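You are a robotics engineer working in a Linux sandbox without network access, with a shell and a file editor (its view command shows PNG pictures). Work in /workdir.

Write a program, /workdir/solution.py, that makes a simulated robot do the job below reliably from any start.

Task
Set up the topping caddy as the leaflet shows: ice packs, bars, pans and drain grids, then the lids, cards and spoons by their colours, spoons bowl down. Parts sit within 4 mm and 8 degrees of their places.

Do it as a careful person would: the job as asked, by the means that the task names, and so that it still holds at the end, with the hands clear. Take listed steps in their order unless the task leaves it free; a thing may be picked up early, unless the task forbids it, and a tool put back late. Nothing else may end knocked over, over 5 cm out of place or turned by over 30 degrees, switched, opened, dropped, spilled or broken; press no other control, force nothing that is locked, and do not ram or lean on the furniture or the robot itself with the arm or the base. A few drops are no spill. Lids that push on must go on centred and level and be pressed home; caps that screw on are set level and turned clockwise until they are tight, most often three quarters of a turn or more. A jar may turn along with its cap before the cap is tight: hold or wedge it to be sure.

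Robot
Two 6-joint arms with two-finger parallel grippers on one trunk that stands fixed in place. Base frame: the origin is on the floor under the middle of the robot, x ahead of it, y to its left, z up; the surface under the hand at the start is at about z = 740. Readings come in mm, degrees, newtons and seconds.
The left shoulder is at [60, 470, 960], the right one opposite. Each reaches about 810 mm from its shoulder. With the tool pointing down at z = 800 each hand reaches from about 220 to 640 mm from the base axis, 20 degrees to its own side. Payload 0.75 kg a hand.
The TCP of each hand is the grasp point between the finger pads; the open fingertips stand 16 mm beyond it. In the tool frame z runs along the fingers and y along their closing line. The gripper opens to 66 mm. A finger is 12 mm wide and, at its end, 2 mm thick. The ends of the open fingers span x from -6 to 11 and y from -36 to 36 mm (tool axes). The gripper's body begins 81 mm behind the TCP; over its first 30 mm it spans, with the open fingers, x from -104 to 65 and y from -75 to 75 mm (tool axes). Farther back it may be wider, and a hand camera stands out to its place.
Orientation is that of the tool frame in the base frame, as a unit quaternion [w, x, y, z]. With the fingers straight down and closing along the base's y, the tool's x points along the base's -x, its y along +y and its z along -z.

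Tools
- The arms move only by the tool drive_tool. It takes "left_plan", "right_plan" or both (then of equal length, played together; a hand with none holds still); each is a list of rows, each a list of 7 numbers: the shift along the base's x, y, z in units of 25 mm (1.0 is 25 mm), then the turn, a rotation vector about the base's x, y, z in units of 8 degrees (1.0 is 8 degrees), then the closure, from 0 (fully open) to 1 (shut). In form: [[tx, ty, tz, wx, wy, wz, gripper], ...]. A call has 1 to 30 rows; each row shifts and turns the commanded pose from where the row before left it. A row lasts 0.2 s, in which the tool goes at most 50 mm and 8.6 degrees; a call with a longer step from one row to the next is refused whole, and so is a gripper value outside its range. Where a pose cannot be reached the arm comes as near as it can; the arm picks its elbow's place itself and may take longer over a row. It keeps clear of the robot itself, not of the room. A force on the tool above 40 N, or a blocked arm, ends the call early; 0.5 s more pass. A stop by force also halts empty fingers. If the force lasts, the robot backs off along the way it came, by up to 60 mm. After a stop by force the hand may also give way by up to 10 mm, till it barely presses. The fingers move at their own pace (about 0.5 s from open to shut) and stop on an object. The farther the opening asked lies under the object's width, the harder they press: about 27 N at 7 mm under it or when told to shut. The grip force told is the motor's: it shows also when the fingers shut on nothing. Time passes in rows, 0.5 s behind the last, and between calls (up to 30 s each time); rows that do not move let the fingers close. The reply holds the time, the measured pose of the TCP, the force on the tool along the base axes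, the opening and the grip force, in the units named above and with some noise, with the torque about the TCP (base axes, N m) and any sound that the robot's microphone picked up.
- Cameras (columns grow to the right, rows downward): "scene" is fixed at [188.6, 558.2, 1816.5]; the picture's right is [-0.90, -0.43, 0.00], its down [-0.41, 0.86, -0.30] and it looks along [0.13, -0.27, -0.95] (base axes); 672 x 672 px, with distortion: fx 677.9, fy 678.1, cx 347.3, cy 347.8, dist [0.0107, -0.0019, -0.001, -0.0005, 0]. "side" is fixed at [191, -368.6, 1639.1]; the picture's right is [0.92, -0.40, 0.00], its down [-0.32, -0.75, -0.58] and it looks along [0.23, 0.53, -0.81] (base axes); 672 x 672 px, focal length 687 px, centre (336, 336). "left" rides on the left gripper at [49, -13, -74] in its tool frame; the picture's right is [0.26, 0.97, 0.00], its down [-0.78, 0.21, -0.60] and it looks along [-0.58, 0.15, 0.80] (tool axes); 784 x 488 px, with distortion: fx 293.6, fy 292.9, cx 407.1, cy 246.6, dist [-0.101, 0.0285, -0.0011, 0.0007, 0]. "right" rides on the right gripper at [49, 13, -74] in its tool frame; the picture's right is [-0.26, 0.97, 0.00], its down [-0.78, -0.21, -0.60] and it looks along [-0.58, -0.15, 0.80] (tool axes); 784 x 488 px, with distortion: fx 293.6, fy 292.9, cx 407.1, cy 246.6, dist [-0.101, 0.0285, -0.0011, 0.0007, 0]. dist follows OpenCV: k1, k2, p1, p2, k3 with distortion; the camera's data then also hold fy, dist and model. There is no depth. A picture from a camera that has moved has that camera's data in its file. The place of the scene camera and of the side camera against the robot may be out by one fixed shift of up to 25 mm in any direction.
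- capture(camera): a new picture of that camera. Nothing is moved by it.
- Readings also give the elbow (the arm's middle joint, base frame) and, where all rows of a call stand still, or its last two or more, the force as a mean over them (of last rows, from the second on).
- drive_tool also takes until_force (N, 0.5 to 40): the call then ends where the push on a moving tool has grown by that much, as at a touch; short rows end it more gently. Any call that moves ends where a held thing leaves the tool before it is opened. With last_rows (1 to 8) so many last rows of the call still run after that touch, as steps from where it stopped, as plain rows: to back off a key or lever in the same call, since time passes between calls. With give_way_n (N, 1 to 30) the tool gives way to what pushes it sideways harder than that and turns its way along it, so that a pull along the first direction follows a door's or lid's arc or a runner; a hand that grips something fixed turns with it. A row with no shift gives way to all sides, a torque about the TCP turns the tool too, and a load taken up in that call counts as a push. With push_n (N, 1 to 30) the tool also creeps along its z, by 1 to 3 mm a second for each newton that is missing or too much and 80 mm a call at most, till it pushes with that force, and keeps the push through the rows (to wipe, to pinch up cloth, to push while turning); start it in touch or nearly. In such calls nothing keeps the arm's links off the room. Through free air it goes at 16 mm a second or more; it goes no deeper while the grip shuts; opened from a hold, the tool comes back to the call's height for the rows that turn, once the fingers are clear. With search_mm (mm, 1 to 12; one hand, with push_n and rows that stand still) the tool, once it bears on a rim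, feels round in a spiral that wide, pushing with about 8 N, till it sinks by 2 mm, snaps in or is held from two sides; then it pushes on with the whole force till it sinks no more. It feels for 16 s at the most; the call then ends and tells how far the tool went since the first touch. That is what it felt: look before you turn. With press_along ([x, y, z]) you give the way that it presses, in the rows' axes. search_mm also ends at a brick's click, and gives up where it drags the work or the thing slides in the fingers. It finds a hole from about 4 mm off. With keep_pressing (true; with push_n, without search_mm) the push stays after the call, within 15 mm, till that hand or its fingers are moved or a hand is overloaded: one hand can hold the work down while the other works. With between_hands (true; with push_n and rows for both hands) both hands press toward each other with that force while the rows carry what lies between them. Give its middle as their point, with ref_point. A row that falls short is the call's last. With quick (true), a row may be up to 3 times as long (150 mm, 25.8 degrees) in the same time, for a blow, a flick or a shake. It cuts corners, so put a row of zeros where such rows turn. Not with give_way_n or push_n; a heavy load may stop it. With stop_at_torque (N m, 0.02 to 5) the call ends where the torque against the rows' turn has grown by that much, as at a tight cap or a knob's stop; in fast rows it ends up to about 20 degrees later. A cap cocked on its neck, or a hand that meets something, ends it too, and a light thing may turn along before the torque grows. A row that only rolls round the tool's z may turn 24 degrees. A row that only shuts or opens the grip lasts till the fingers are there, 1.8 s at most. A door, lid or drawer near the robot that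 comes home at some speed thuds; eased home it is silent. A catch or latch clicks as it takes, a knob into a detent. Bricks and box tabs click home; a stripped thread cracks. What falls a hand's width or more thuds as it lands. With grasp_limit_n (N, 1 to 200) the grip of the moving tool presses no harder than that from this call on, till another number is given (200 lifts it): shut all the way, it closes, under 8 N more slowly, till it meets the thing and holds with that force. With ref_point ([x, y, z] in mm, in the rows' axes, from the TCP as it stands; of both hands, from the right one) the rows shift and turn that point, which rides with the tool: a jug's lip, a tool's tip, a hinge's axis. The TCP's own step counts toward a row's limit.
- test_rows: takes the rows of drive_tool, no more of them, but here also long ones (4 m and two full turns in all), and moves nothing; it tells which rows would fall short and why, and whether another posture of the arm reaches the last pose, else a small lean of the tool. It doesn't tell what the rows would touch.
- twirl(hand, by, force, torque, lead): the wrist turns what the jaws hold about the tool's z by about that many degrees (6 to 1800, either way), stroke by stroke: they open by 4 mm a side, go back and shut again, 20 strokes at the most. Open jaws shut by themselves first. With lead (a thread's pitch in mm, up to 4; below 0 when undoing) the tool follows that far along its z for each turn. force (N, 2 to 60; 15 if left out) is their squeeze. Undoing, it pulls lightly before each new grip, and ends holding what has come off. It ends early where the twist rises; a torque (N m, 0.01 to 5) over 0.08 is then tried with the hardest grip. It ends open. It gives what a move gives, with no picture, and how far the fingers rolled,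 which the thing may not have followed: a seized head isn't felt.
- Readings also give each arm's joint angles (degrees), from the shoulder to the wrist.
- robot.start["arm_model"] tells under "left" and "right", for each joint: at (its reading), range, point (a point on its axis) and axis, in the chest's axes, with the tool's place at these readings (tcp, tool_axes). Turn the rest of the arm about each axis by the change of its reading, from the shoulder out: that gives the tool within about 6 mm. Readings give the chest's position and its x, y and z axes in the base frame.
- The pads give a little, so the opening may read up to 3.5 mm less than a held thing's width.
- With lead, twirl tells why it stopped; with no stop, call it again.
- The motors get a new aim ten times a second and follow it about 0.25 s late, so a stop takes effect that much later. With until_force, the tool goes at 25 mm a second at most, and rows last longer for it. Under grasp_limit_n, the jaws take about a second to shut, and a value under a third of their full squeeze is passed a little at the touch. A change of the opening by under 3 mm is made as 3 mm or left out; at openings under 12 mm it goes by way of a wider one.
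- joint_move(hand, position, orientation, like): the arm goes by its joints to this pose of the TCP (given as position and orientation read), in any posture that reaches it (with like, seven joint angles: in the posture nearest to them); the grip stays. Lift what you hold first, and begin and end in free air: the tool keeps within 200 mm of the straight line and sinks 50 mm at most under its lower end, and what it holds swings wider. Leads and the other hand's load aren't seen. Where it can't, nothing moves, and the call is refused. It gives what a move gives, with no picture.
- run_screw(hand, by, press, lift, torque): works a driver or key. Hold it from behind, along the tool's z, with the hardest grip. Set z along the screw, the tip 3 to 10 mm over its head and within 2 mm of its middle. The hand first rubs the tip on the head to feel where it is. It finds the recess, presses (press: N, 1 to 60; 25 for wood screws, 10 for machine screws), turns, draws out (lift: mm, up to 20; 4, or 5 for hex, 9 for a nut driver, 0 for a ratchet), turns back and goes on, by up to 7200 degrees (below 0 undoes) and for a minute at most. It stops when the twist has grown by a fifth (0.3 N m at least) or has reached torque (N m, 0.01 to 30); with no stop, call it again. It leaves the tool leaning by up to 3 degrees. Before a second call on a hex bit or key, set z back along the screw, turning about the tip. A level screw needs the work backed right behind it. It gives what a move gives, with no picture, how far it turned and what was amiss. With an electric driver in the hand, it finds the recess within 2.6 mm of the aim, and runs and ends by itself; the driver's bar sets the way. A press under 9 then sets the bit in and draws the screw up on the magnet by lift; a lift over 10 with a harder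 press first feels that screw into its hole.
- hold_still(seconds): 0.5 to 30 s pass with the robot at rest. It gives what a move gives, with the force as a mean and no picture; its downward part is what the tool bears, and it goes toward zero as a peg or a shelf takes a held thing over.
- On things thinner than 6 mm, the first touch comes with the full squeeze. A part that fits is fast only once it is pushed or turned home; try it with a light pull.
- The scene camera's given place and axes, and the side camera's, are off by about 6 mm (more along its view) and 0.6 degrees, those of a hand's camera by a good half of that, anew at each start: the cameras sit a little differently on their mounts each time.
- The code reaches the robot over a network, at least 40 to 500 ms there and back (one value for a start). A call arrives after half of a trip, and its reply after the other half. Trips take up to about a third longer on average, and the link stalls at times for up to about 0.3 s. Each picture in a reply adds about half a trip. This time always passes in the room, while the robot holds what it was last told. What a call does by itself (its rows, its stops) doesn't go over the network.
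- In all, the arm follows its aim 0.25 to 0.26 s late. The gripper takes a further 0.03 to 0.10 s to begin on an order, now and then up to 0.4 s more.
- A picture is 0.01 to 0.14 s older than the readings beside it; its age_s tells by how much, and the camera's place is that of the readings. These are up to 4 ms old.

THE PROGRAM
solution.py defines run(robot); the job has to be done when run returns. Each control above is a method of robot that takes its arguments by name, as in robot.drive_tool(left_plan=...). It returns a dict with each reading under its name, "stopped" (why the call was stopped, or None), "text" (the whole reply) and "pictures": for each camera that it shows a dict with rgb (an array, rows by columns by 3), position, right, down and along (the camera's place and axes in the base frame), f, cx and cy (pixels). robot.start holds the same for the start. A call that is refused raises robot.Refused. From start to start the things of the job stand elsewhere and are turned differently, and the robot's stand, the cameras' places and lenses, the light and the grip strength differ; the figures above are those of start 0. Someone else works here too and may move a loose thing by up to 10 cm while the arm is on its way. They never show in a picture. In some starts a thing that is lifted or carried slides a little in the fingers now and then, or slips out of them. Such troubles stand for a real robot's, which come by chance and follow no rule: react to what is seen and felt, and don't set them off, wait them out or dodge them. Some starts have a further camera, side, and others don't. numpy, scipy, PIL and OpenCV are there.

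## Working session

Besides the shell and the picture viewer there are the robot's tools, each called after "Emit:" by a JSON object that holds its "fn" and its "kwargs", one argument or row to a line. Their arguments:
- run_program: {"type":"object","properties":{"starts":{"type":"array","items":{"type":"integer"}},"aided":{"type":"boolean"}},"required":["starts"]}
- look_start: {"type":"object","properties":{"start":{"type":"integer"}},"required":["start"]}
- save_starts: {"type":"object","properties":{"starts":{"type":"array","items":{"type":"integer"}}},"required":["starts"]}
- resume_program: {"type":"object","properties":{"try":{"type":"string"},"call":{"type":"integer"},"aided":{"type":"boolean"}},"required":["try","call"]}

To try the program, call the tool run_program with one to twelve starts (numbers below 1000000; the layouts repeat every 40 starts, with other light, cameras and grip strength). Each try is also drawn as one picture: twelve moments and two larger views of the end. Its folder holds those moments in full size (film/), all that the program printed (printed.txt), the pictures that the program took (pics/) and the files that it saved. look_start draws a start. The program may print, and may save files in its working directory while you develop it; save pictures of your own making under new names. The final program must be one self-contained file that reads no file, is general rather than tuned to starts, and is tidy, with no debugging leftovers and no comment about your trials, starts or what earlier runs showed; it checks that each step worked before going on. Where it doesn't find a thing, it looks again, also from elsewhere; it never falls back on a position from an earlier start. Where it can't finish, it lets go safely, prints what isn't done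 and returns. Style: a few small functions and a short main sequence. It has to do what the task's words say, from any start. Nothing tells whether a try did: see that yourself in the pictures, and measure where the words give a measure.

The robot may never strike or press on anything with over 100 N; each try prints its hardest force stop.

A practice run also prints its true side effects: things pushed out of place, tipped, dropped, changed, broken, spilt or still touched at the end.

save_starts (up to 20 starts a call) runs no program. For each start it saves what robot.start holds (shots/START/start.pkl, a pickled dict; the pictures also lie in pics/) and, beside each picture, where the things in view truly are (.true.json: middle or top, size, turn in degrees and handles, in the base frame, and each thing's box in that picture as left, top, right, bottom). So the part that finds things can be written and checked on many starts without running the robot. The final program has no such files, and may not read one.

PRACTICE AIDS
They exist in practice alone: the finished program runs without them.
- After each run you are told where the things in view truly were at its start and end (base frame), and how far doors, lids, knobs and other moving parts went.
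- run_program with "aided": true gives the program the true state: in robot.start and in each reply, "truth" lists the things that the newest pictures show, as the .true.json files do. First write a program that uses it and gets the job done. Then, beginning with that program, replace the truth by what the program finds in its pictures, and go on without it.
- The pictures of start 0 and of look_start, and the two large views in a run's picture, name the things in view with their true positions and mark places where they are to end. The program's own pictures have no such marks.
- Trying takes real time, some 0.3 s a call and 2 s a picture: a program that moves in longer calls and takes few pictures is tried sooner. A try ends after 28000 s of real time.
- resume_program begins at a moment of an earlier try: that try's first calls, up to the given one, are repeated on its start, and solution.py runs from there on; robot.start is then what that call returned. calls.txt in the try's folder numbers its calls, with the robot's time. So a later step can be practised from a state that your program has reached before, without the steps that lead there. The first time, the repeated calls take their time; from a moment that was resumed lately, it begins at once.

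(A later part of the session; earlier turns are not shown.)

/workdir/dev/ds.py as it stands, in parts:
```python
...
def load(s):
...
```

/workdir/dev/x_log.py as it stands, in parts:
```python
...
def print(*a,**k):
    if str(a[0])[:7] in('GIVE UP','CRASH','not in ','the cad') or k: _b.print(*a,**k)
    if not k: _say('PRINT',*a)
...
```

Emit:
{"fn": "run_program", "kwargs": {
  "starts": [1034,1036,1037,1039,1013,1017,1018,1021,1029,1010],
  "aided": false
}}

```text
start 1034: the program ran to its end; ended at 1960 s after 789 calls; force stops 0; side effects: none; picture: runs/031_start1034/film.png
truly, at the start (base frame, mm): topping caddy middle [463.0, 159.0, 775.0], turned -97.0 degrees; ice pack middle [567.0, -40.0, 754.0], turned -93.0 degrees; pan bar middle [417.0, -220.0, 756.0], turned -90.0 degrees; ice pack middle [567.0, -118.0, 754.0], turned -87.0 degrees; pan bar middle [391.0, -268.0, 758.0], turned 73.0 degrees; topping pan middle [408.0, 559.0, 769.0], turned -90.0 degrees; drain grid middle [412.0, -38.0, 758.0], turned -90.0 degrees; yellow pan lid middle [549.0, 465.0, 758.0], turned -90.0 degrees; cheese card middle [639.0, 377.0, 764.0], turned -90.0 degrees; yellow topping spoon middle [584.0, -217.0, 753.0], turned 90.0 degrees; topping pan middle [408.0, 465.0, 769.0], turned -90.0 degrees; drain grid middle [412.0, -104.0, 758.0], turned -90.0 degrees; green pan lid middle [549.0, 371.0, 758.0], turned -90.0 degrees; chives card middle [639.0, 553.0, 764.0], turned -90.0 degrees; green topping spoon middle [584.0, -255.0, 753.0], turned 90.0 degrees; topping pan middle [408.0, 371.0, 769.0], turned -90.0 degrees
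truly, at the end (base frame, mm): topping caddy middle [463.0, 159.0, 775.0], turned -97.0 degrees; ice pack middle [475.0, 207.0, 762.0], turned 84.0 degrees; pan bar middle [475.0, 196.0, 804.0], turned 83.0 degrees; ice pack middle [464.0, 108.0, 762.0], turned 84.0 degrees; pan bar middle [465.0, 121.0, 804.0], turned 83.0 degrees; topping pan middle [461.0, 85.0, 799.0], turned 83.0 degrees; drain grid middle [479.0, 233.0, 792.0], turned -96.0 degrees; yellow pan lid middle [478.0, 234.0, 831.0], turned -96.0 degrees; cheese card middle [384.0, 246.0, 772.0], turned 83.0 degrees; yellow topping spoon middle [556.0, 223.0, 814.0], turned -97.0 degrees; topping pan middle [468.0, 158.0, 799.0], turned 84.0 degrees; drain grid middle [470.0, 155.0, 792.0], turned -96.0 degrees; green pan lid middle [469.0, 157.0, 831.0], turned -96.0 degrees; chives card middle [375.0, 169.0, 772.0], turned 83.0 degrees; green topping spoon middle [545.0, 148.0, 814.0], turned -97.0 degrees; topping pan middle [477.0, 234.0, 799.0], turned -96.0 degrees
the drain grid did not go in
the yellow spoon does not sit right
the caddy is set up

start 1036: the program ran to its end; ended at 1864 s after 878 calls; force stops 0; side effects: none; picture: runs/031_start1036/film.png
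truly, at the start (base frame, mm): topping caddy middle [508.0, 221.0, 775.0], turned -91.0 degrees; ice pack middle [559.0, 0.0, 754.0], turned -88.0 degrees; pan bar middle [424.0, -192.0, 756.0], turned -85.0 degrees; ice pack middle [565.0, -78.0, 754.0], turned -82.0 degrees; pan bar middle [427.0, -228.0, 756.0], turned -85.0 degrees; topping pan middle [408.0, 609.0, 769.0], turned -90.0 degrees; drain grid middle [404.0, -11.0, 758.0], turned -85.0 degrees; yellow pan lid middle [549.0, 515.0, 758.0], turned -90.0 degrees; cheese card middle [639.0, 427.0, 764.0], turned -90.0 degrees; yellow topping spoon middle [591.0, -174.0, 753.0], turned 95.0 degrees; topping pan middle [408.0, 515.0, 769.0], turned -90.0 degrees; drain grid middle [409.0, -77.0, 758.0], turned -85.0 degrees; green pan lid middle [549.0, 421.0, 758.0], turned -90.0 degrees; chives card middle [639.0, 603.0, 764.0], turned -90.0 degrees; green topping spoon middle [594.0, -212.0, 753.0], turned 95.0 degrees; topping pan middle [408.0, 421.0, 769.0], turned -90.0 degrees
truly, at the end (base frame, mm): topping caddy middle [508.0, 221.0, 775.0], turned -91.0 degrees; ice pack middle [516.0, 270.0, 762.0], turned -91.0 degrees; pan bar middle [516.0, 259.0, 804.0], turned -90.0 degrees; ice pack middle [516.0, 170.0, 762.0], turned 89.0 degrees; pan bar middle [515.0, 183.0, 804.0], turned -91.0 degrees; topping pan middle [516.0, 145.0, 799.0], turned 89.0 degrees; drain grid middle [518.0, 296.0, 792.0], turned -91.0 degrees; yellow pan lid middle [518.0, 296.0, 831.0], turned -91.0 degrees; cheese card middle [420.0, 297.0, 772.0], turned 89.0 degrees; yellow topping spoon middle [593.0, 295.0, 814.0], turned -91.0 degrees; topping pan middle [517.0, 219.0, 799.0], turned 89.0 degrees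; drain grid middle [517.0, 221.0, 792.0], turned -90.0 degrees; green pan lid middle [517.0, 220.0, 831.0], turned -91.0 degrees; chives card middle [420.0, 221.0, 772.0], turned 90.0 degrees; green topping spoon middle [592.0, 219.0, 814.0], turned -91.0 degrees; topping pan middle [518.0, 297.0, 799.0], turned -91.0 degrees
the pan does not sit right
the pan does not sit right
the pan does not sit right
the pan does not sit right
the green lid does not sit right
the caddy is set up

start 1037: the program ran to its end; ended at 1991 s after 869 calls; force stops 0; side effects: none; picture: runs/031_start1037/film.png
truly, at the start (base frame, mm): topping caddy middle [492.0, 76.0, 775.0], turned -176.0 degrees; ice pack middle [568.0, -145.0, 754.0], turned -94.0 degrees; pan bar middle [414.0, -321.0, 756.0], turned -91.0 degrees; ice pack middle [566.0, -223.0, 754.0], turned -88.0 degrees; pan bar middle [413.0, -357.0, 756.0], turned -91.0 degrees; topping pan middle [408.0, 459.0, 769.0], turned -90.0 degrees; drain grid middle [413.0, -139.0, 758.0], turned -91.0 degrees; yellow pan lid middle [549.0, 365.0, 758.0], turned -90.0 degrees; cheese card middle [639.0, 277.0, 764.0], turned -90.0 degrees; yellow topping spoon middle [581.0, -321.0, 753.0], turned 89.0 degrees; topping pan middle [408.0, 365.0, 769.0], turned -90.0 degrees; drain grid middle [412.0, -205.0, 758.0], turned -91.0 degrees; green pan lid middle [549.0, 271.0, 758.0], turned -90.0 degrees; chives card middle [639.0, 453.0, 764.0], turned -90.0 degrees; green topping spoon middle [580.0, -359.0, 753.0], turned 89.0 degrees; topping pan middle [408.0, 271.0, 769.0], turned -90.0 degrees
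truly, at the end (base frame, mm): topping caddy middle [492.0, 76.0, 775.0], turned -176.0 degrees; ice pack middle [543.0, 74.0, 762.0], turned -176.0 degrees; pan bar middle [530.0, 73.0, 804.0], turned 4.0 degrees; ice pack middle [443.0, 65.0, 762.0], turned 4.0 degrees; pan bar middle [454.0, 66.0, 804.0], turned -176.0 degrees; topping pan middle [418.0, 62.0, 799.0], turned 5.0 degrees; drain grid middle [570.0, 78.0, 792.0], turned 5.0 degrees; yellow pan lid middle [567.0, 78.0, 831.0], turned -175.0 degrees; cheese card middle [561.0, 171.0, 772.0], turned -176.0 degrees; yellow topping spoon middle [575.0, -2.0, 814.0], turned -176.0 degrees; topping pan middle [493.0, 70.0, 799.0], turned 4.0 degrees; drain grid middle [495.0, 70.0, 792.0], turned 4.0 degrees; green pan lid middle [492.0, 71.0, 831.0], turned -176.0 degrees; chives card middle [484.0, 165.0, 772.0], turned 5.0 degrees; green topping spoon middle [500.0, -6.0, 814.0], turned -176.0 degrees; topping pan middle [568.0, 77.0, 799.0], turned 4.0 degrees
the pan slipped out of the left hand
the drain grid does not sit right
the drain grid is not where it was
the yellow lid has slid in the fingers
the green lid does not sit right
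the green lid does not sit right
the caddy is set up

start 1039: the program ran to its end; ended at 401 s after 129 calls; force stops 0; side effects: none; picture: runs/031_start1039/film.png
truly, at the start (base frame, mm): topping caddy middle [447.0, 154.0, 775.0], turned -85.0 degrees; ice pack middle [529.0, -62.0, 754.0], turned -97.0 degrees; pan bar middle [367.0, -231.0, 756.0], turned -94.0 degrees; ice pack middle [524.0, -140.0, 754.0], turned -91.0 degrees; pan bar middle [365.0, -267.0, 756.0], turned -94.0 degrees; topping pan middle [358.0, 559.0, 769.0], turned -90.0 degrees; drain grid middle [375.0, -49.0, 758.0], turned -94.0 degrees; yellow pan lid middle [499.0, 465.0, 758.0], turned -90.0 degrees; cheese card middle [589.0, 377.0, 764.0], turned -90.0 degrees; yellow topping spoon middle [535.0, -239.0, 753.0], turned 86.0 degrees; topping pan middle [358.0, 465.0, 769.0], turned -90.0 degrees; drain grid middle [370.0, -115.0, 758.0], turned -94.0 degrees; green pan lid middle [499.0, 371.0, 758.0], turned -90.0 degrees; chives card middle [589.0, 553.0, 764.0], turned -90.0 degrees; green topping spoon middle [532.0, -277.0, 753.0], turned 86.0 degrees; topping pan middle [358.0, 371.0, 769.0], turned -90.0 degrees
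truly, at the end (base frame, mm): topping caddy middle [447.0, 154.0, 775.0], turned -85.0 degrees; ice pack middle [528.0, 5.0, 750.0], turned -93.0 degrees; pan bar middle [367.0, -231.0, 756.0], turned -94.0 degrees; ice pack middle [524.0, -140.0, 754.0], turned -91.0 degrees; pan bar middle [365.0, -267.0, 756.0], turned -94.0 degrees; topping pan middle [358.0, 559.0, 769.0], turned -90.0 degrees; drain grid middle [375.0, -50.0, 758.0], turned -94.0 degrees; yellow pan lid middle [499.0, 465.0, 758.0], turned -90.0 degrees; cheese card middle [589.0, 377.0, 764.0], turned -90.0 degrees; yellow topping spoon middle [535.0, -239.0, 753.0], turned 86.0 degrees; topping pan middle [358.0, 465.0, 769.0], turned -90.0 degrees; drain grid middle [370.0, -115.0, 758.0], turned -94.0 degrees; green pan lid middle [499.0, 371.0, 758.0], turned -90.0 degrees; chives card middle [589.0, 553.0, 764.0], turned -90.0 degrees; green topping spoon middle [532.0, -277.0, 753.0], turned 86.0 degrees; topping pan middle [358.0, 371.0, 769.0], turned -90.0 degrees
the blue ice pack slipped out of the right hand
the blue ice pack is not where it was
no hand gets at the blue ice pack
no hand gets at the blue ice pack
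no hand gets at the blue ice pack
no hand gets at the blue ice pack
no hand gets at the blue ice pack
no hand gets at the blue ice pack
no hand gets at the blue ice pack
no hand gets at the blue ice pack
no hand gets at the blue ice pack
no hand gets at the blue ice pack
no hand gets at the blue ice pack
no hand gets at the blue ice pack
no hand gets at the blue ice pack
no hand gets at the blue ice pack
no hand gets at the blue ice pack
no hand gets at the blue ice pack
no hand gets at the blue ice pack
no hand gets at the blue ice pack
no hand gets at the blue ice pack
no hand gets at the blue ice pack
no hand gets at the blue ice pack
no hand gets at the blue ice pack
no hand gets at the blue ice pack
the blue ice pack does not get into its place
not in place: blue ice pack, blue ice pack, bar, bar, pan, pan, pan, drain grid, drain grid, drain grid, yellow lid, green lid, red lid, yellow card, green card, red card, yellow spoon, green spoon, red spoon

start 1013: the program ran to its end; ended at 2508 s after 1025 calls; force stops 0; side effects: none; picture: runs/031_start1013/film.png
truly, at the start (base frame, mm): topping caddy middle [517.0, 116.0, 775.0], turned -81.0 degrees; ice pack middle [564.0, -99.0, 754.0], turned -92.0 degrees; pan bar middle [416.0, -281.0, 756.0], turned -89.0 degrees; ice pack middle [565.0, -177.0, 754.0], turned -86.0 degrees; pan bar middle [443.0, -326.0, 757.0], turned 110.0 degrees; topping pan middle [405.0, 510.0, 769.0], turned -89.0 degrees; drain grid middle [409.0, -99.0, 758.0], turned -89.0 degrees; yellow pan lid middle [548.0, 418.0, 758.0], turned -89.0 degrees; cheese card middle [639.0, 332.0, 764.0], turned -89.0 degrees; yellow topping spoon middle [583.0, -275.0, 753.0], turned 91.0 degrees; topping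 pan middle [407.0, 416.0, 769.0], turned -89.0 degrees; drain grid middle [409.0, -165.0, 758.0], turned -89.0 degrees; green pan lid middle [549.0, 324.0, 758.0], turned -89.0 degrees; chives card middle [636.0, 508.0, 764.0], turned -89.0 degrees; green topping spoon middle [583.0, -313.0, 753.0], turned 91.0 degrees; topping pan middle [408.0, 322.0, 769.0], turned -89.0 degrees
truly, at the end (base frame, mm): topping caddy middle [523.0, 123.0, 775.0], turned -85.0 degrees; ice pack middle [526.0, 174.0, 762.0], turned 95.0 degrees; pan bar middle [527.0, 161.0, 804.0], turned 95.0 degrees; ice pack middle [535.0, 73.0, 762.0], turned 95.0 degrees; pan bar middle [534.0, 85.0, 804.0], turned 95.0 degrees; topping pan middle [537.0, 46.0, 799.0], turned 96.0 degrees; drain grid middle [523.0, 196.0, 792.0], turned -85.0 degrees; yellow pan lid middle [523.0, 197.0, 831.0], turned -85.0 degrees; cheese card middle [427.0, 189.0, 772.0], turned -85.0 degrees; yellow topping spoon middle [602.0, 199.0, 812.0], turned -85.0 degrees; topping pan middle [531.0, 122.0, 799.0], turned 95.0 degrees; drain grid middle [532.0, 122.0, 792.0], turned 95.0 degrees; green pan lid middle [532.0, 122.0, 831.0], turned -85.0 degrees; chives card middle [434.0, 114.0, 772.0], turned 96.0 degrees; green topping spoon middle [609.0, 123.0, 812.0], turned -86.0 degrees; topping pan middle [522.0, 198.0, 799.0], turned -85.0 degrees
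the pan does not sit right
the pan does not sit right
the green lid did not go in
the yellow card did not go in
the yellow card has slid in the fingers
the yellow card did not go in
the yellow card did not go in
the yellow card did not go in
the yellow card did not go in
the yellow card did not go in
the yellow card did not go in
the yellow card did not go in
the yellow card is not where it was
the red spoon did not go in
the red spoon did not go in
the red spoon did not go in
the red spoon did not go in
the red spoon did not go in
the red spoon did not go in
the red spoon did not go in
the red spoon did not go in
the red spoon is not where it was
no hand gets at the red spoon
no hand gets at the red spoon
no hand gets at the red spoon
no hand gets at the red spoon
no hand gets at the red spoon
no hand gets at the red spoon
no hand gets at the red spoon
no hand gets at the red spoon
no hand gets at the red spoon
no hand gets at the red spoon
no hand gets at the red spoon
no hand gets at the red spoon
no hand gets at the red spoon
no hand gets at the red spoon
no hand gets at the red spoon
no hand gets at the red spoon
no hand gets at the red spoon
the red spoon does not get into its place
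not in place: red spoon

start 1017: the program ran to its end; ended at 1684 s after 760 calls; force stops 0; side effects: none; picture: runs/031_start1017/film.png
truly, at the start (base frame, mm): topping caddy middle [499.0, 71.0, 775.0], turned -84.0 degrees; ice pack middle [564.0, -124.0, 754.0], turned -90.0 degrees; pan bar middle [423.0, -311.0, 756.0], turned -87.0 degrees; ice pack middle [568.0, -202.0, 754.0], turned -84.0 degrees; pan bar middle [371.0, -382.0, 756.0], turned 52.0 degrees; topping pan middle [408.0, 459.0, 769.0], turned -90.0 degrees; drain grid middle [409.0, -129.0, 758.0], turned -87.0 degrees; yellow pan lid middle [549.0, 365.0, 758.0], turned -90.0 degrees; cheese card middle [639.0, 277.0, 764.0], turned -90.0 degrees; yellow topping spoon middle [590.0, -299.0, 753.0], turned 93.0 degrees; topping pan middle [408.0, 365.0, 769.0], turned -90.0 degrees; drain grid middle [412.0, -195.0, 758.0], turned -87.0 degrees; green pan lid middle [549.0, 271.0, 758.0], turned -90.0 degrees; chives card middle [639.0, 453.0, 764.0], turned -90.0 degrees; green topping spoon middle [592.0, -337.0, 753.0], turned 93.0 degrees; topping pan middle [408.0, 271.0, 769.0], turned -90.0 degrees
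truly, at the end (base frame, mm): topping caddy middle [499.0, 71.0, 775.0], turned -84.0 degrees; ice pack middle [500.0, 121.0, 762.0], turned -84.0 degrees; pan bar middle [502.0, 109.0, 804.0], turned -84.0 degrees; ice pack middle [514.0, 23.0, 762.0], turned 96.0 degrees; pan bar middle [510.0, 34.0, 804.0], turned -84.0 degrees; topping pan middle [514.0, -2.0, 799.0], turned 96.0 degrees; drain grid middle [497.0, 146.0, 792.0], turned -83.0 degrees; yellow pan lid middle [549.0, 365.0, 758.0], turned -90.0 degrees; cheese card middle [639.0, 277.0, 764.0], turned -90.0 degrees; yellow topping spoon middle [590.0, -299.0, 753.0], turned 93.0 degrees; topping pan middle [506.0, 71.0, 799.0], turned 96.0 degrees; drain grid middle [506.0, 71.0, 792.0], turned 96.0 degrees; green pan lid middle [549.0, 271.0, 758.0], turned -90.0 degrees; chives card middle [639.0, 453.0, 764.0], turned -90.0 degrees; green topping spoon middle [592.0, -337.0, 753.0], turned 93.0 degrees; topping pan middle [497.0, 148.0, 799.0], turned -83.0 degrees
the bar did not go in
the bar did not go in
the bar does not sit right
the drain grid did not go in
the drain grid did not go in
the drain grid did not go in
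the drain grid did not go in
the drain grid did not go in
the drain grid did not go in
the drain grid did not go in
the drain grid did not go in
the drain grid did not go in
the drain grid did not go in
the drain grid did not go in
the drain grid did not go in
the drain grid did not go in
the drain grid did not go in
the drain grid did not go in
the drain grid did not go in
the drain grid did not go in
the drain grid did not go in
the drain grid did not go in
the drain grid did not go in
the drain grid did not go in
the drain grid did not go in
the drain grid did not go in
the drain grid does not get into its place
not in place: drain grid, yellow lid, green lid, red lid, yellow card, green card, red card, yellow spoon, green spoon, red spoon

start 1018: the program ran to its end; ended at 2288 s after 935 calls; force stops 1, the hardest at 40 N; side effects: none; picture: runs/031_start1018/film.png
truly, at the start (base frame, mm): topping caddy middle [470.0, 87.0, 775.0], turned -90.0 degrees; ice pack middle [567.0, -95.0, 754.0], turned -93.0 degrees; pan bar middle [417.0, -275.0, 756.0], turned -90.0 degrees; ice pack middle [567.0, -173.0, 754.0], turned -87.0 degrees; pan bar middle [440.0, -342.0, 756.0], turned 69.0 degrees; topping pan middle [397.0, 506.0, 769.0], turned -90.0 degrees; drain grid middle [412.0, -93.0, 758.0], turned -90.0 degrees; yellow pan lid middle [538.0, 412.0, 758.0], turned -90.0 degrees; cheese card middle [628.0, 324.0, 764.0], turned -90.0 degrees; yellow topping spoon middle [585.0, -271.0, 753.0], turned 90.0 degrees; topping pan middle [397.0, 412.0, 769.0], turned -90.0 degrees; drain grid middle [412.0, -159.0, 758.0], turned -90.0 degrees; green pan lid middle [538.0, 318.0, 758.0], turned -90.0 degrees; chives card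 middle [628.0, 500.0, 764.0], turned -90.0 degrees; green topping spoon middle [585.0, -309.0, 753.0], turned 90.0 degrees; topping pan middle [397.0, 318.0, 769.0], turned -90.0 degrees
truly, at the end (base frame, mm): topping caddy middle [470.0, 87.0, 775.0], turned -89.0 degrees; ice pack middle [478.0, 137.0, 762.0], turned 90.0 degrees; pan bar middle [477.0, 125.0, 804.0], turned 90.0 degrees; ice pack middle [479.0, 37.0, 762.0], turned 90.0 degrees; pan bar middle [478.0, 50.0, 804.0], turned -89.0 degrees; topping pan middle [477.0, 11.0, 799.0], turned 90.0 degrees; drain grid middle [477.0, 163.0, 792.0], turned -90.0 degrees; yellow pan lid middle [476.0, 163.0, 831.0], turned -89.0 degrees; cheese card middle [381.0, 161.0, 772.0], turned 90.0 degrees; yellow topping spoon middle [553.0, 163.0, 814.0], turned -89.0 degrees; topping pan middle [479.0, 87.0, 799.0], turned 90.0 degrees; drain grid middle [478.0, 87.0, 792.0], turned -90.0 degrees; green pan lid middle [479.0, 86.0, 831.0], turned -90.0 degrees; chives card middle [381.0, 86.0, 772.0], turned 91.0 degrees; green topping spoon middle [554.0, 86.0, 814.0], turned -90.0 degrees; topping pan middle [475.0, 164.0, 799.0], turned -89.0 degrees
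the bar is not where it was
the right arm is held up
the drain grid did not go in
the drain grid did not go in
the right arm is held up
the right arm did not get through: stopped in row 7 (right hand): the force on the tool passed its limit at 40 N (the readings are from after the stop); the commanded pose is now the measured one
the drain grid did not go in
the green spoon does not sit right
the fingers met something at the red spoon
the fingers met something at the red spoon
the fingers met something at the red spoon
the fingers met something at the red spoon
the fingers met something at the red spoon
the fingers met something at the red spoon
the caddy is set up

start 1021: the program ran to its end; ended at 1876 s after 840 calls; force stops 0; side effects: none; picture: runs/031_start1021/film.png
truly, at the start (base frame, mm): topping caddy middle [479.0, 95.0, 775.0], turned -175.0 degrees; ice pack middle [580.0, -114.0, 754.0], turned -98.0 degrees; pan bar middle [415.0, -280.0, 756.0], turned -95.0 degrees; ice pack middle [573.0, -192.0, 754.0], turned -92.0 degrees; pan bar middle [414.0, -347.0, 746.0], turned -94.0 degrees; topping pan middle [408.0, 509.0, 769.0], turned -90.0 degrees; drain grid middle [426.0, -99.0, 758.0], turned -95.0 degrees; yellow pan lid middle [549.0, 415.0, 758.0], turned -90.0 degrees; cheese card middle [639.0, 327.0, 764.0], turned -90.0 degrees; yellow topping spoon middle [583.0, -291.0, 753.0], turned 85.0 degrees; topping pan middle [408.0, 415.0, 769.0], turned -90.0 degrees; drain grid middle [420.0, -164.0, 758.0], turned -95.0 degrees; green pan lid middle [549.0, 321.0, 758.0], turned -90.0 degrees; chives card middle [639.0, 503.0, 764.0], turned -90.0 degrees; green topping spoon middle [579.0, -329.0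, 753.0], turned 85.0 degrees; topping pan middle [408.0, 321.0, 769.0], turned -90.0 degrees
truly, at the end (base frame, mm): topping caddy middle [479.0, 95.0, 775.0], turned -175.0 degrees; ice pack middle [528.0, 93.0, 762.0], turned -175.0 degrees; pan bar middle [518.0, 91.0, 804.0], turned -175.0 degrees; ice pack middle [429.0, 84.0, 762.0], turned 5.0 degrees; pan bar middle [441.0, 86.0, 804.0], turned -88.0 degrees; topping pan middle [402.0, 82.0, 799.0], turned 5.0 degrees; drain grid middle [556.0, 96.0, 792.0], turned 5.0 degrees; yellow pan lid middle [554.0, 95.0, 831.0], turned -175.0 degrees; cheese card middle [548.0, 190.0, 772.0], turned 5.0 degrees; yellow topping spoon middle [563.0, 18.0, 814.0], turned -175.0 degrees; topping pan middle [478.0, 88.0, 799.0], turned 5.0 degrees; drain grid middle [480.0, 89.0, 792.0], turned 4.0 degrees; green pan lid middle [479.0, 88.0, 831.0], turned -175.0 degrees; chives card middle [470.0, 184.0, 772.0], turned -175.0 degrees; green topping spoon middle [488.0, 13.0, 814.0], turned -175.0 degrees; topping pan middle [555.0, 94.0, 799.0], turned 5.0 degrees
the pan does not sit right
the drain grid does not sit right
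the caddy is set up

start 1029: the program ran to its end; ended at 2149 s after 933 calls; force stops 0; side effects: none; picture: runs/031_start1029/film.png
truly, at the start (base frame, mm): topping caddy middle [475.0, 211.0, 775.0], turned -90.0 degrees; ice pack middle [564.0, 3.0, 754.0], turned -95.0 degrees; pan bar middle [408.0, -172.0, 756.0], turned -92.0 degrees; ice pack middle [561.0, -75.0, 754.0], turned -89.0 degrees; pan bar middle [404.0, -253.0, 746.0], turned 73.0 degrees; topping pan middle [408.0, 609.0, 769.0], turned -90.0 degrees; drain grid middle [409.0, 10.0, 758.0], turned -92.0 degrees; yellow pan lid middle [549.0, 515.0, 758.0], turned -90.0 degrees; cheese card middle [639.0, 427.0, 764.0], turned -90.0 degrees; yellow topping spoon middle [576.0, -174.0, 753.0], turned 88.0 degrees; topping pan middle [408.0, 515.0, 769.0], turned -90.0 degrees; drain grid middle [407.0, -56.0, 758.0], turned -92.0 degrees; green pan lid middle [549.0, 421.0, 758.0], turned -90.0 degrees; chives card middle [639.0, 603.0, 764.0], turned -90.0 degrees; green topping spoon middle [574.0, -212.0, 753.0], turned 88.0 degrees; topping pan middle [408.0, 421.0, 769.0], turned -90.0 degrees
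truly, at the end (base frame, mm): topping caddy middle [475.0, 211.0, 775.0], turned -90.0 degrees; ice pack middle [481.0, 259.0, 762.0], turned 91.0 degrees; pan bar middle [481.0, 249.0, 804.0], turned 91.0 degrees; ice pack middle [483.0, 160.0, 762.0], turned 91.0 degrees; pan bar middle [482.0, 173.0, 804.0], turned 178.0 degrees; topping pan middle [484.0, 135.0, 799.0], turned 90.0 degrees; drain grid middle [483.0, 286.0, 792.0], turned -89.0 degrees; yellow pan lid middle [481.0, 287.0, 831.0], turned -89.0 degrees; cheese card middle [385.0, 286.0, 772.0], turned 90.0 degrees; yellow topping spoon middle [553.0, 285.0, 815.0], turned -90.0 degrees; topping pan middle [483.0, 210.0, 799.0], turned 91.0 degrees; drain grid middle [483.0, 209.0, 792.0], turned -90.0 degrees; green pan lid middle [483.0, 210.0, 831.0], turned -90.0 degrees; chives card middle [386.0, 210.0, 772.0], turned -89.0 degrees; green topping spoon middle [556.0, 209.0, 815.0], turned -90.0 degrees; topping pan middle [481.0, 286.0, 799.0], turned -89.0 degrees
the bar is not where it was
the bar is not where it was
the bar is not where it was
the bar is not where it was
the left arm is held up
the bar is not where it was
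the bar is not where it was
the yellow spoon does not sit right
the caddy is set up

start 1010: the program ran to its end; ended at 2020 s after 900 calls; force stops 0; side effects: none; picture: runs/031_start1010/film.png
truly, at the start (base frame, mm): topping caddy middle [478.0, 118.0, 775.0], turned -93.0 degrees; ice pack middle [563.0, -79.0, 754.0], turned -92.0 degrees; pan bar middle [387.0, -334.0, 746.0], turned 84.0 degrees; ice pack middle [564.0, -157.0, 754.0], turned -86.0 degrees; pan bar middle [416.0, -297.0, 756.0], turned -89.0 degrees; topping pan middle [408.0, 509.0, 769.0], turned -90.0 degrees; drain grid middle [408.0, -79.0, 758.0], turned -89.0 degrees; yellow pan lid middle [549.0, 415.0, 758.0], turned -90.0 degrees; cheese card middle [639.0, 327.0, 764.0], turned -90.0 degrees; yellow topping spoon middle [583.0, -255.0, 753.0], turned 91.0 degrees; topping pan middle [408.0, 415.0, 769.0], turned -90.0 degrees; drain grid middle [409.0, -145.0, 758.0], turned -89.0 degrees; green pan lid middle [549.0, 321.0, 758.0], turned -90.0 degrees; chives card middle [639.0, 503.0, 764.0], turned -90.0 degrees; green topping spoon middle [584.0, -293.0, 753.0], turned 91.0 degrees; topping pan middle [408.0, 321.0, 769.0], turned -90.0 degrees
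truly, at the end (base frame, mm): topping caddy middle [478.0, 118.0, 775.0], turned -93.0 degrees; ice pack middle [489.0, 168.0, 762.0], turned -93.0 degrees; pan bar middle [482.0, 80.0, 804.0], turned 87.0 degrees; ice pack middle [484.0, 67.0, 762.0], turned 87.0 degrees; pan bar middle [487.0, 155.0, 804.0], turned 87.0 degrees; topping pan middle [479.0, 41.0, 799.0], turned 87.0 degrees; drain grid middle [488.0, 193.0, 792.0], turned -93.0 degrees; yellow pan lid middle [489.0, 193.0, 831.0], turned -93.0 degrees; cheese card middle [392.0, 198.0, 772.0], turned 87.0 degrees; yellow topping spoon middle [564.0, 188.0, 814.0], turned -93.0 degrees; topping pan middle [486.0, 117.0, 799.0], turned 86.0 degrees; drain grid middle [487.0, 116.0, 792.0], turned -94.0 degrees; green pan lid middle [486.0, 117.0, 831.0], turned -94.0 degrees; chives card middle [389.0, 121.0, 772.0], turned 87.0 degrees; green topping spoon middle [561.0, 112.0, 814.0], turned -93.0 degrees; topping pan middle [489.0, 194.0, 799.0], turned -93.0 degrees
the fingers met something at the bar
the bar did not go in
the pan slipped out of the left hand
the red spoon did not go in
the red lid does not sit right
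the caddy is set up
```

View /workdir/runs/031_start1039/film.png

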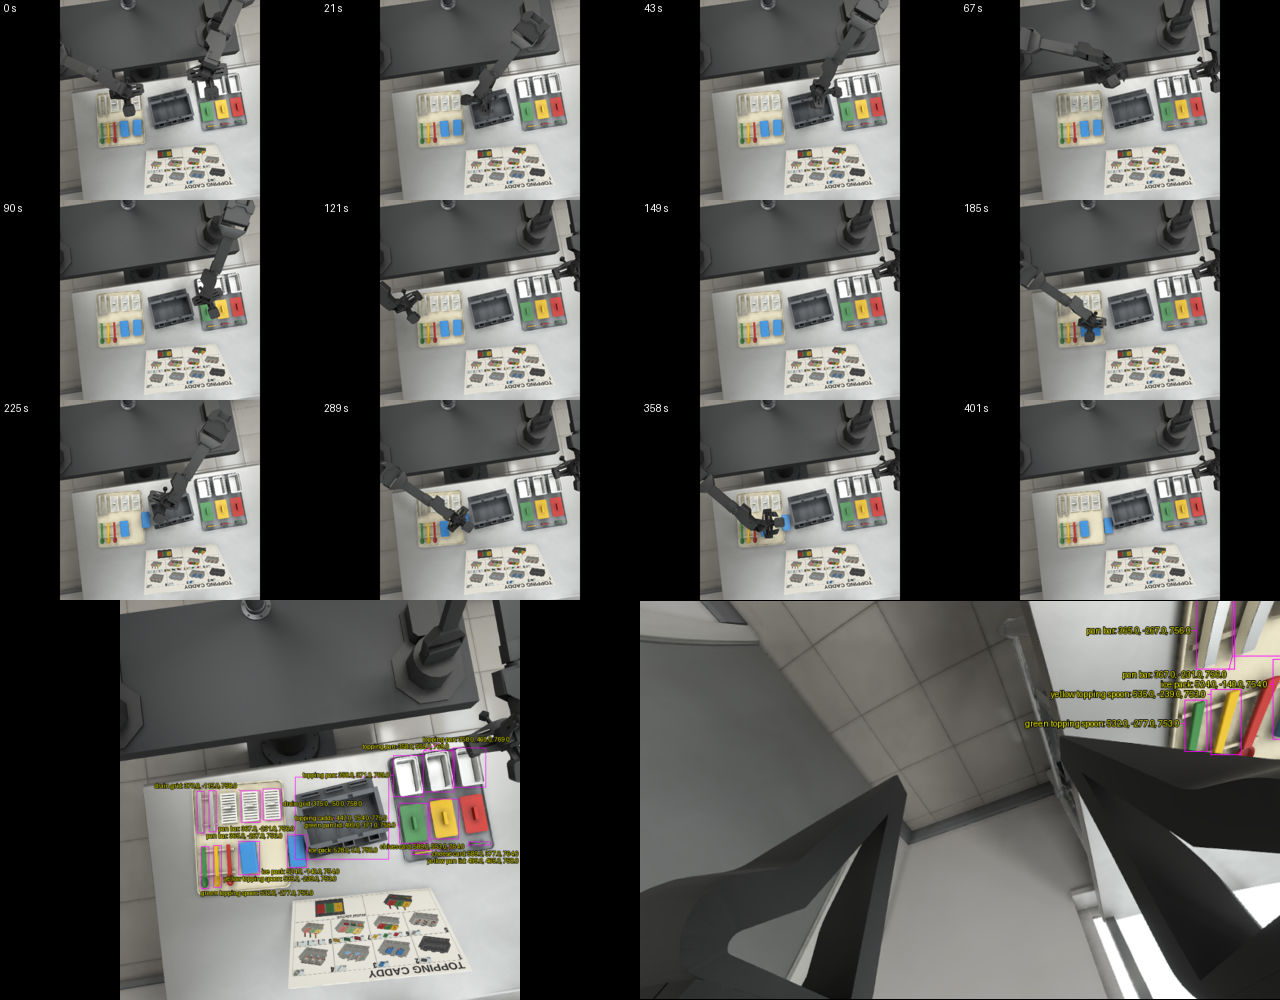

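```bash
cd /workdir; ls runs/031_start1039 runs/031_start1039/film; ls shots | tr '\n' ' '; python - <<'E'
import json,glob
for s in (3,4,7,9,10,13,14,15,17,18,19,21,25,27,29,31,34,35):
    fs=glob.glob(f'shots/{s}/**/*scene*.true.json',recursive=True)
    if not fs: continue
    t=json.load(open(fs[0])); t=t if isinstance(t,list) else t.get('things',t)
    print(s,[{k:x[k] for k in x if k in('centre','yaw','tilt','size')} for x in t if 'bar' in x['name']])
E
```

```text
runs/031_start1039:
calls.txt
film
film.png
pics
printed.txt
solution.py

runs/031_start1039/film:
00_0s.png
01_21s.png
02_43s.png
03_67s.png
04_90s.png
05_121s.png
06_149s.png
07_185s.png
08_225s.png
09_289s.png
10_358s.png
11_401s.png
0 1 10 11 12 13 14 15 16 17 18 19 2 20 21 22 23 24 25 26 27 28 29 3 30 31 32 33 34 35 36 37 38 39 4 5 6 7 8 9 3 [{'centre': [422.0, -185.0, 756.0], 'size': [12.0, 125.0, 12.0], 'yaw': -92.0, 'tilt': 0}, {'centre': [390.0, -256.0, 755.0], 'size': [12.0, 125.0, 12.0], 'yaw': -125.0, 'tilt': 14}]
4 [{'centre': [467.0, -213.0, 756.0], 'size': [12.0, 125.0, 12.0], 'yaw': -92.0, 'tilt': 0}, {'centre': [455.0, -285.0, 746.0], 'size': [12.0, 125.0, 12.0], 'yaw': -94.0, 'tilt': 0}]
7 [{'centre': [423.0, -271.0, 756.0], 'size': [12.0, 125.0, 12.0], 'yaw': -93.0, 'tilt': 0}, {'centre': [391.0, -347.0, 746.0], 'size': [12.0, 125.0, 12.0], 'yaw': 87.0, 'tilt': 0}]
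9 [{'centre': [423.0, -274.0, 756.0], 'size': [12.0, 125.0, 12.0], 'yaw': -89.0, 'tilt': 0}, {'centre': [392.0, -345.0, 755.0], 'size': [12.0, 125.0, 12.0], 'yaw': 119.0, 'tilt': 16}]
10 [{'centre': [387.0, -334.0, 746.0], 'size': [12.0, 125.0, 12.0], 'yaw': 84.0, 'tilt': 0}, {'centre': [416.0, -297.0, 756.0], 'size': [12.0, 125.0, 12.0], 'yaw': -89.0, 'tilt': 0}]
13 [{'centre': [415.0, -281.0, 756.0], 'size': [12.0, 125.0, 12.0], 'yaw': -89.0, 'tilt': 0}, {'centre': [443.0, -326.0, 757.0], 'size': [12.0, 125.0, 12.0], 'yaw': 110.0, 'tilt': 5}]
14 [{'centre': [445.0, -344.0, 746.0], 'size': [12.0, 125.0, 12.0], 'yaw': 88.0, 'tilt': 0}, {'centre': [417.0, -311.0, 756.0], 'size': [12.0, 125.0, 12.0], 'yaw': -90.0, 'tilt': 0}]
15 [{'centre': [413.0, -172.0, 756.0], 'size': [12.0, 125.0, 12.0], 'yaw': -91.0, 'tilt': 0}, {'centre': [419.0, -250.0, 746.0], 'size': [12.0, 125.0, 12.0], 'yaw': 90.0, 'tilt': 0}]
17 [{'centre': [423.0, -311.0, 756.0], 'size': [12.0, 125.0, 12.0], 'yaw': -87.0, 'tilt': 0}, {'centre': [371.0, -382.0, 756.0], 'size': [12.0, 125.0, 12.0], 'yaw': 52.0, 'tilt': 13}]
18 [{'centre': [417.0, -275.0, 756.0], 'size': [12.0, 125.0, 12.0], 'yaw': -90.0, 'tilt': 0}, {'centre': [440.0, -342.0, 756.0], 'size': [12.0, 125.0, 12.0], 'yaw': 69.0, 'tilt': 22}]
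19 [{'centre': [467.0, -225.0, 756.0], 'size': [12.0, 125.0, 12.0], 'yaw': -90.0, 'tilt': 0}, {'centre': [415.0, -305.0, 746.0], 'size': [12.0, 125.0, 12.0], 'yaw': -87.0, 'tilt': 0}]
21 [{'centre': [415.0, -280.0, 756.0], 'size': [12.0, 125.0, 12.0], 'yaw': -95.0, 'tilt': 0}, {'centre': [414.0, -347.0, 746.0], 'size': [12.0, 125.0, 12.0], 'yaw': -94.0, 'tilt': 90}]
25 [{'centre': [473.0, -243.0, 756.0], 'size': [12.0, 125.0, 12.0], 'yaw': -86.0, 'tilt': 0}, {'centre': [419.0, -295.0, 757.0], 'size': [12.0, 125.0, 12.0], 'yaw': -75.0, 'tilt': 3}]
27 [{'centre': [427.0, -293.0, 756.0], 'size': [12.0, 125.0, 12.0], 'yaw': -89.0, 'tilt': 0}, {'centre': [381.0, -343.0, 758.0], 'size': [12.0, 125.0, 12.0], 'yaw': -108.0, 'tilt': 0}]
29 [{'centre': [408.0, -172.0, 756.0], 'size': [12.0, 125.0, 12.0], 'yaw': -92.0, 'tilt': 0}, {'centre': [404.0, -253.0, 746.0], 'size': [12.0, 125.0, 12.0], 'yaw': 73.0, 'tilt': 90}]
31 [{'centre': [467.0, -175.0, 756.0], 'size': [12.0, 125.0, 12.0], 'yaw': -90.0, 'tilt': 0}, {'centre': [490.0, -250.0, 746.0], 'size': [12.0, 125.0, 12.0], 'yaw': -82.0, 'tilt': 0}]
34 [{'centre': [417.0, -220.0, 756.0], 'size': [12.0, 125.0, 12.0], 'yaw': -90.0, 'tilt': 0}, {'centre': [391.0, -268.0, 758.0], 'size': [12.0, 125.0, 12.0], 'yaw': 73.0, 'tilt': 0}]
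35 [{'centre': [467.0, -175.0, 756.0], 'size': [12.0, 125.0, 12.0], 'yaw': -90.0, 'tilt': 0}, {'centre': [458.0, -245.0, 756.0], 'size': [12.0, 125.0, 12.0], 'yaw': -58.0, 'tilt': 15}]
```

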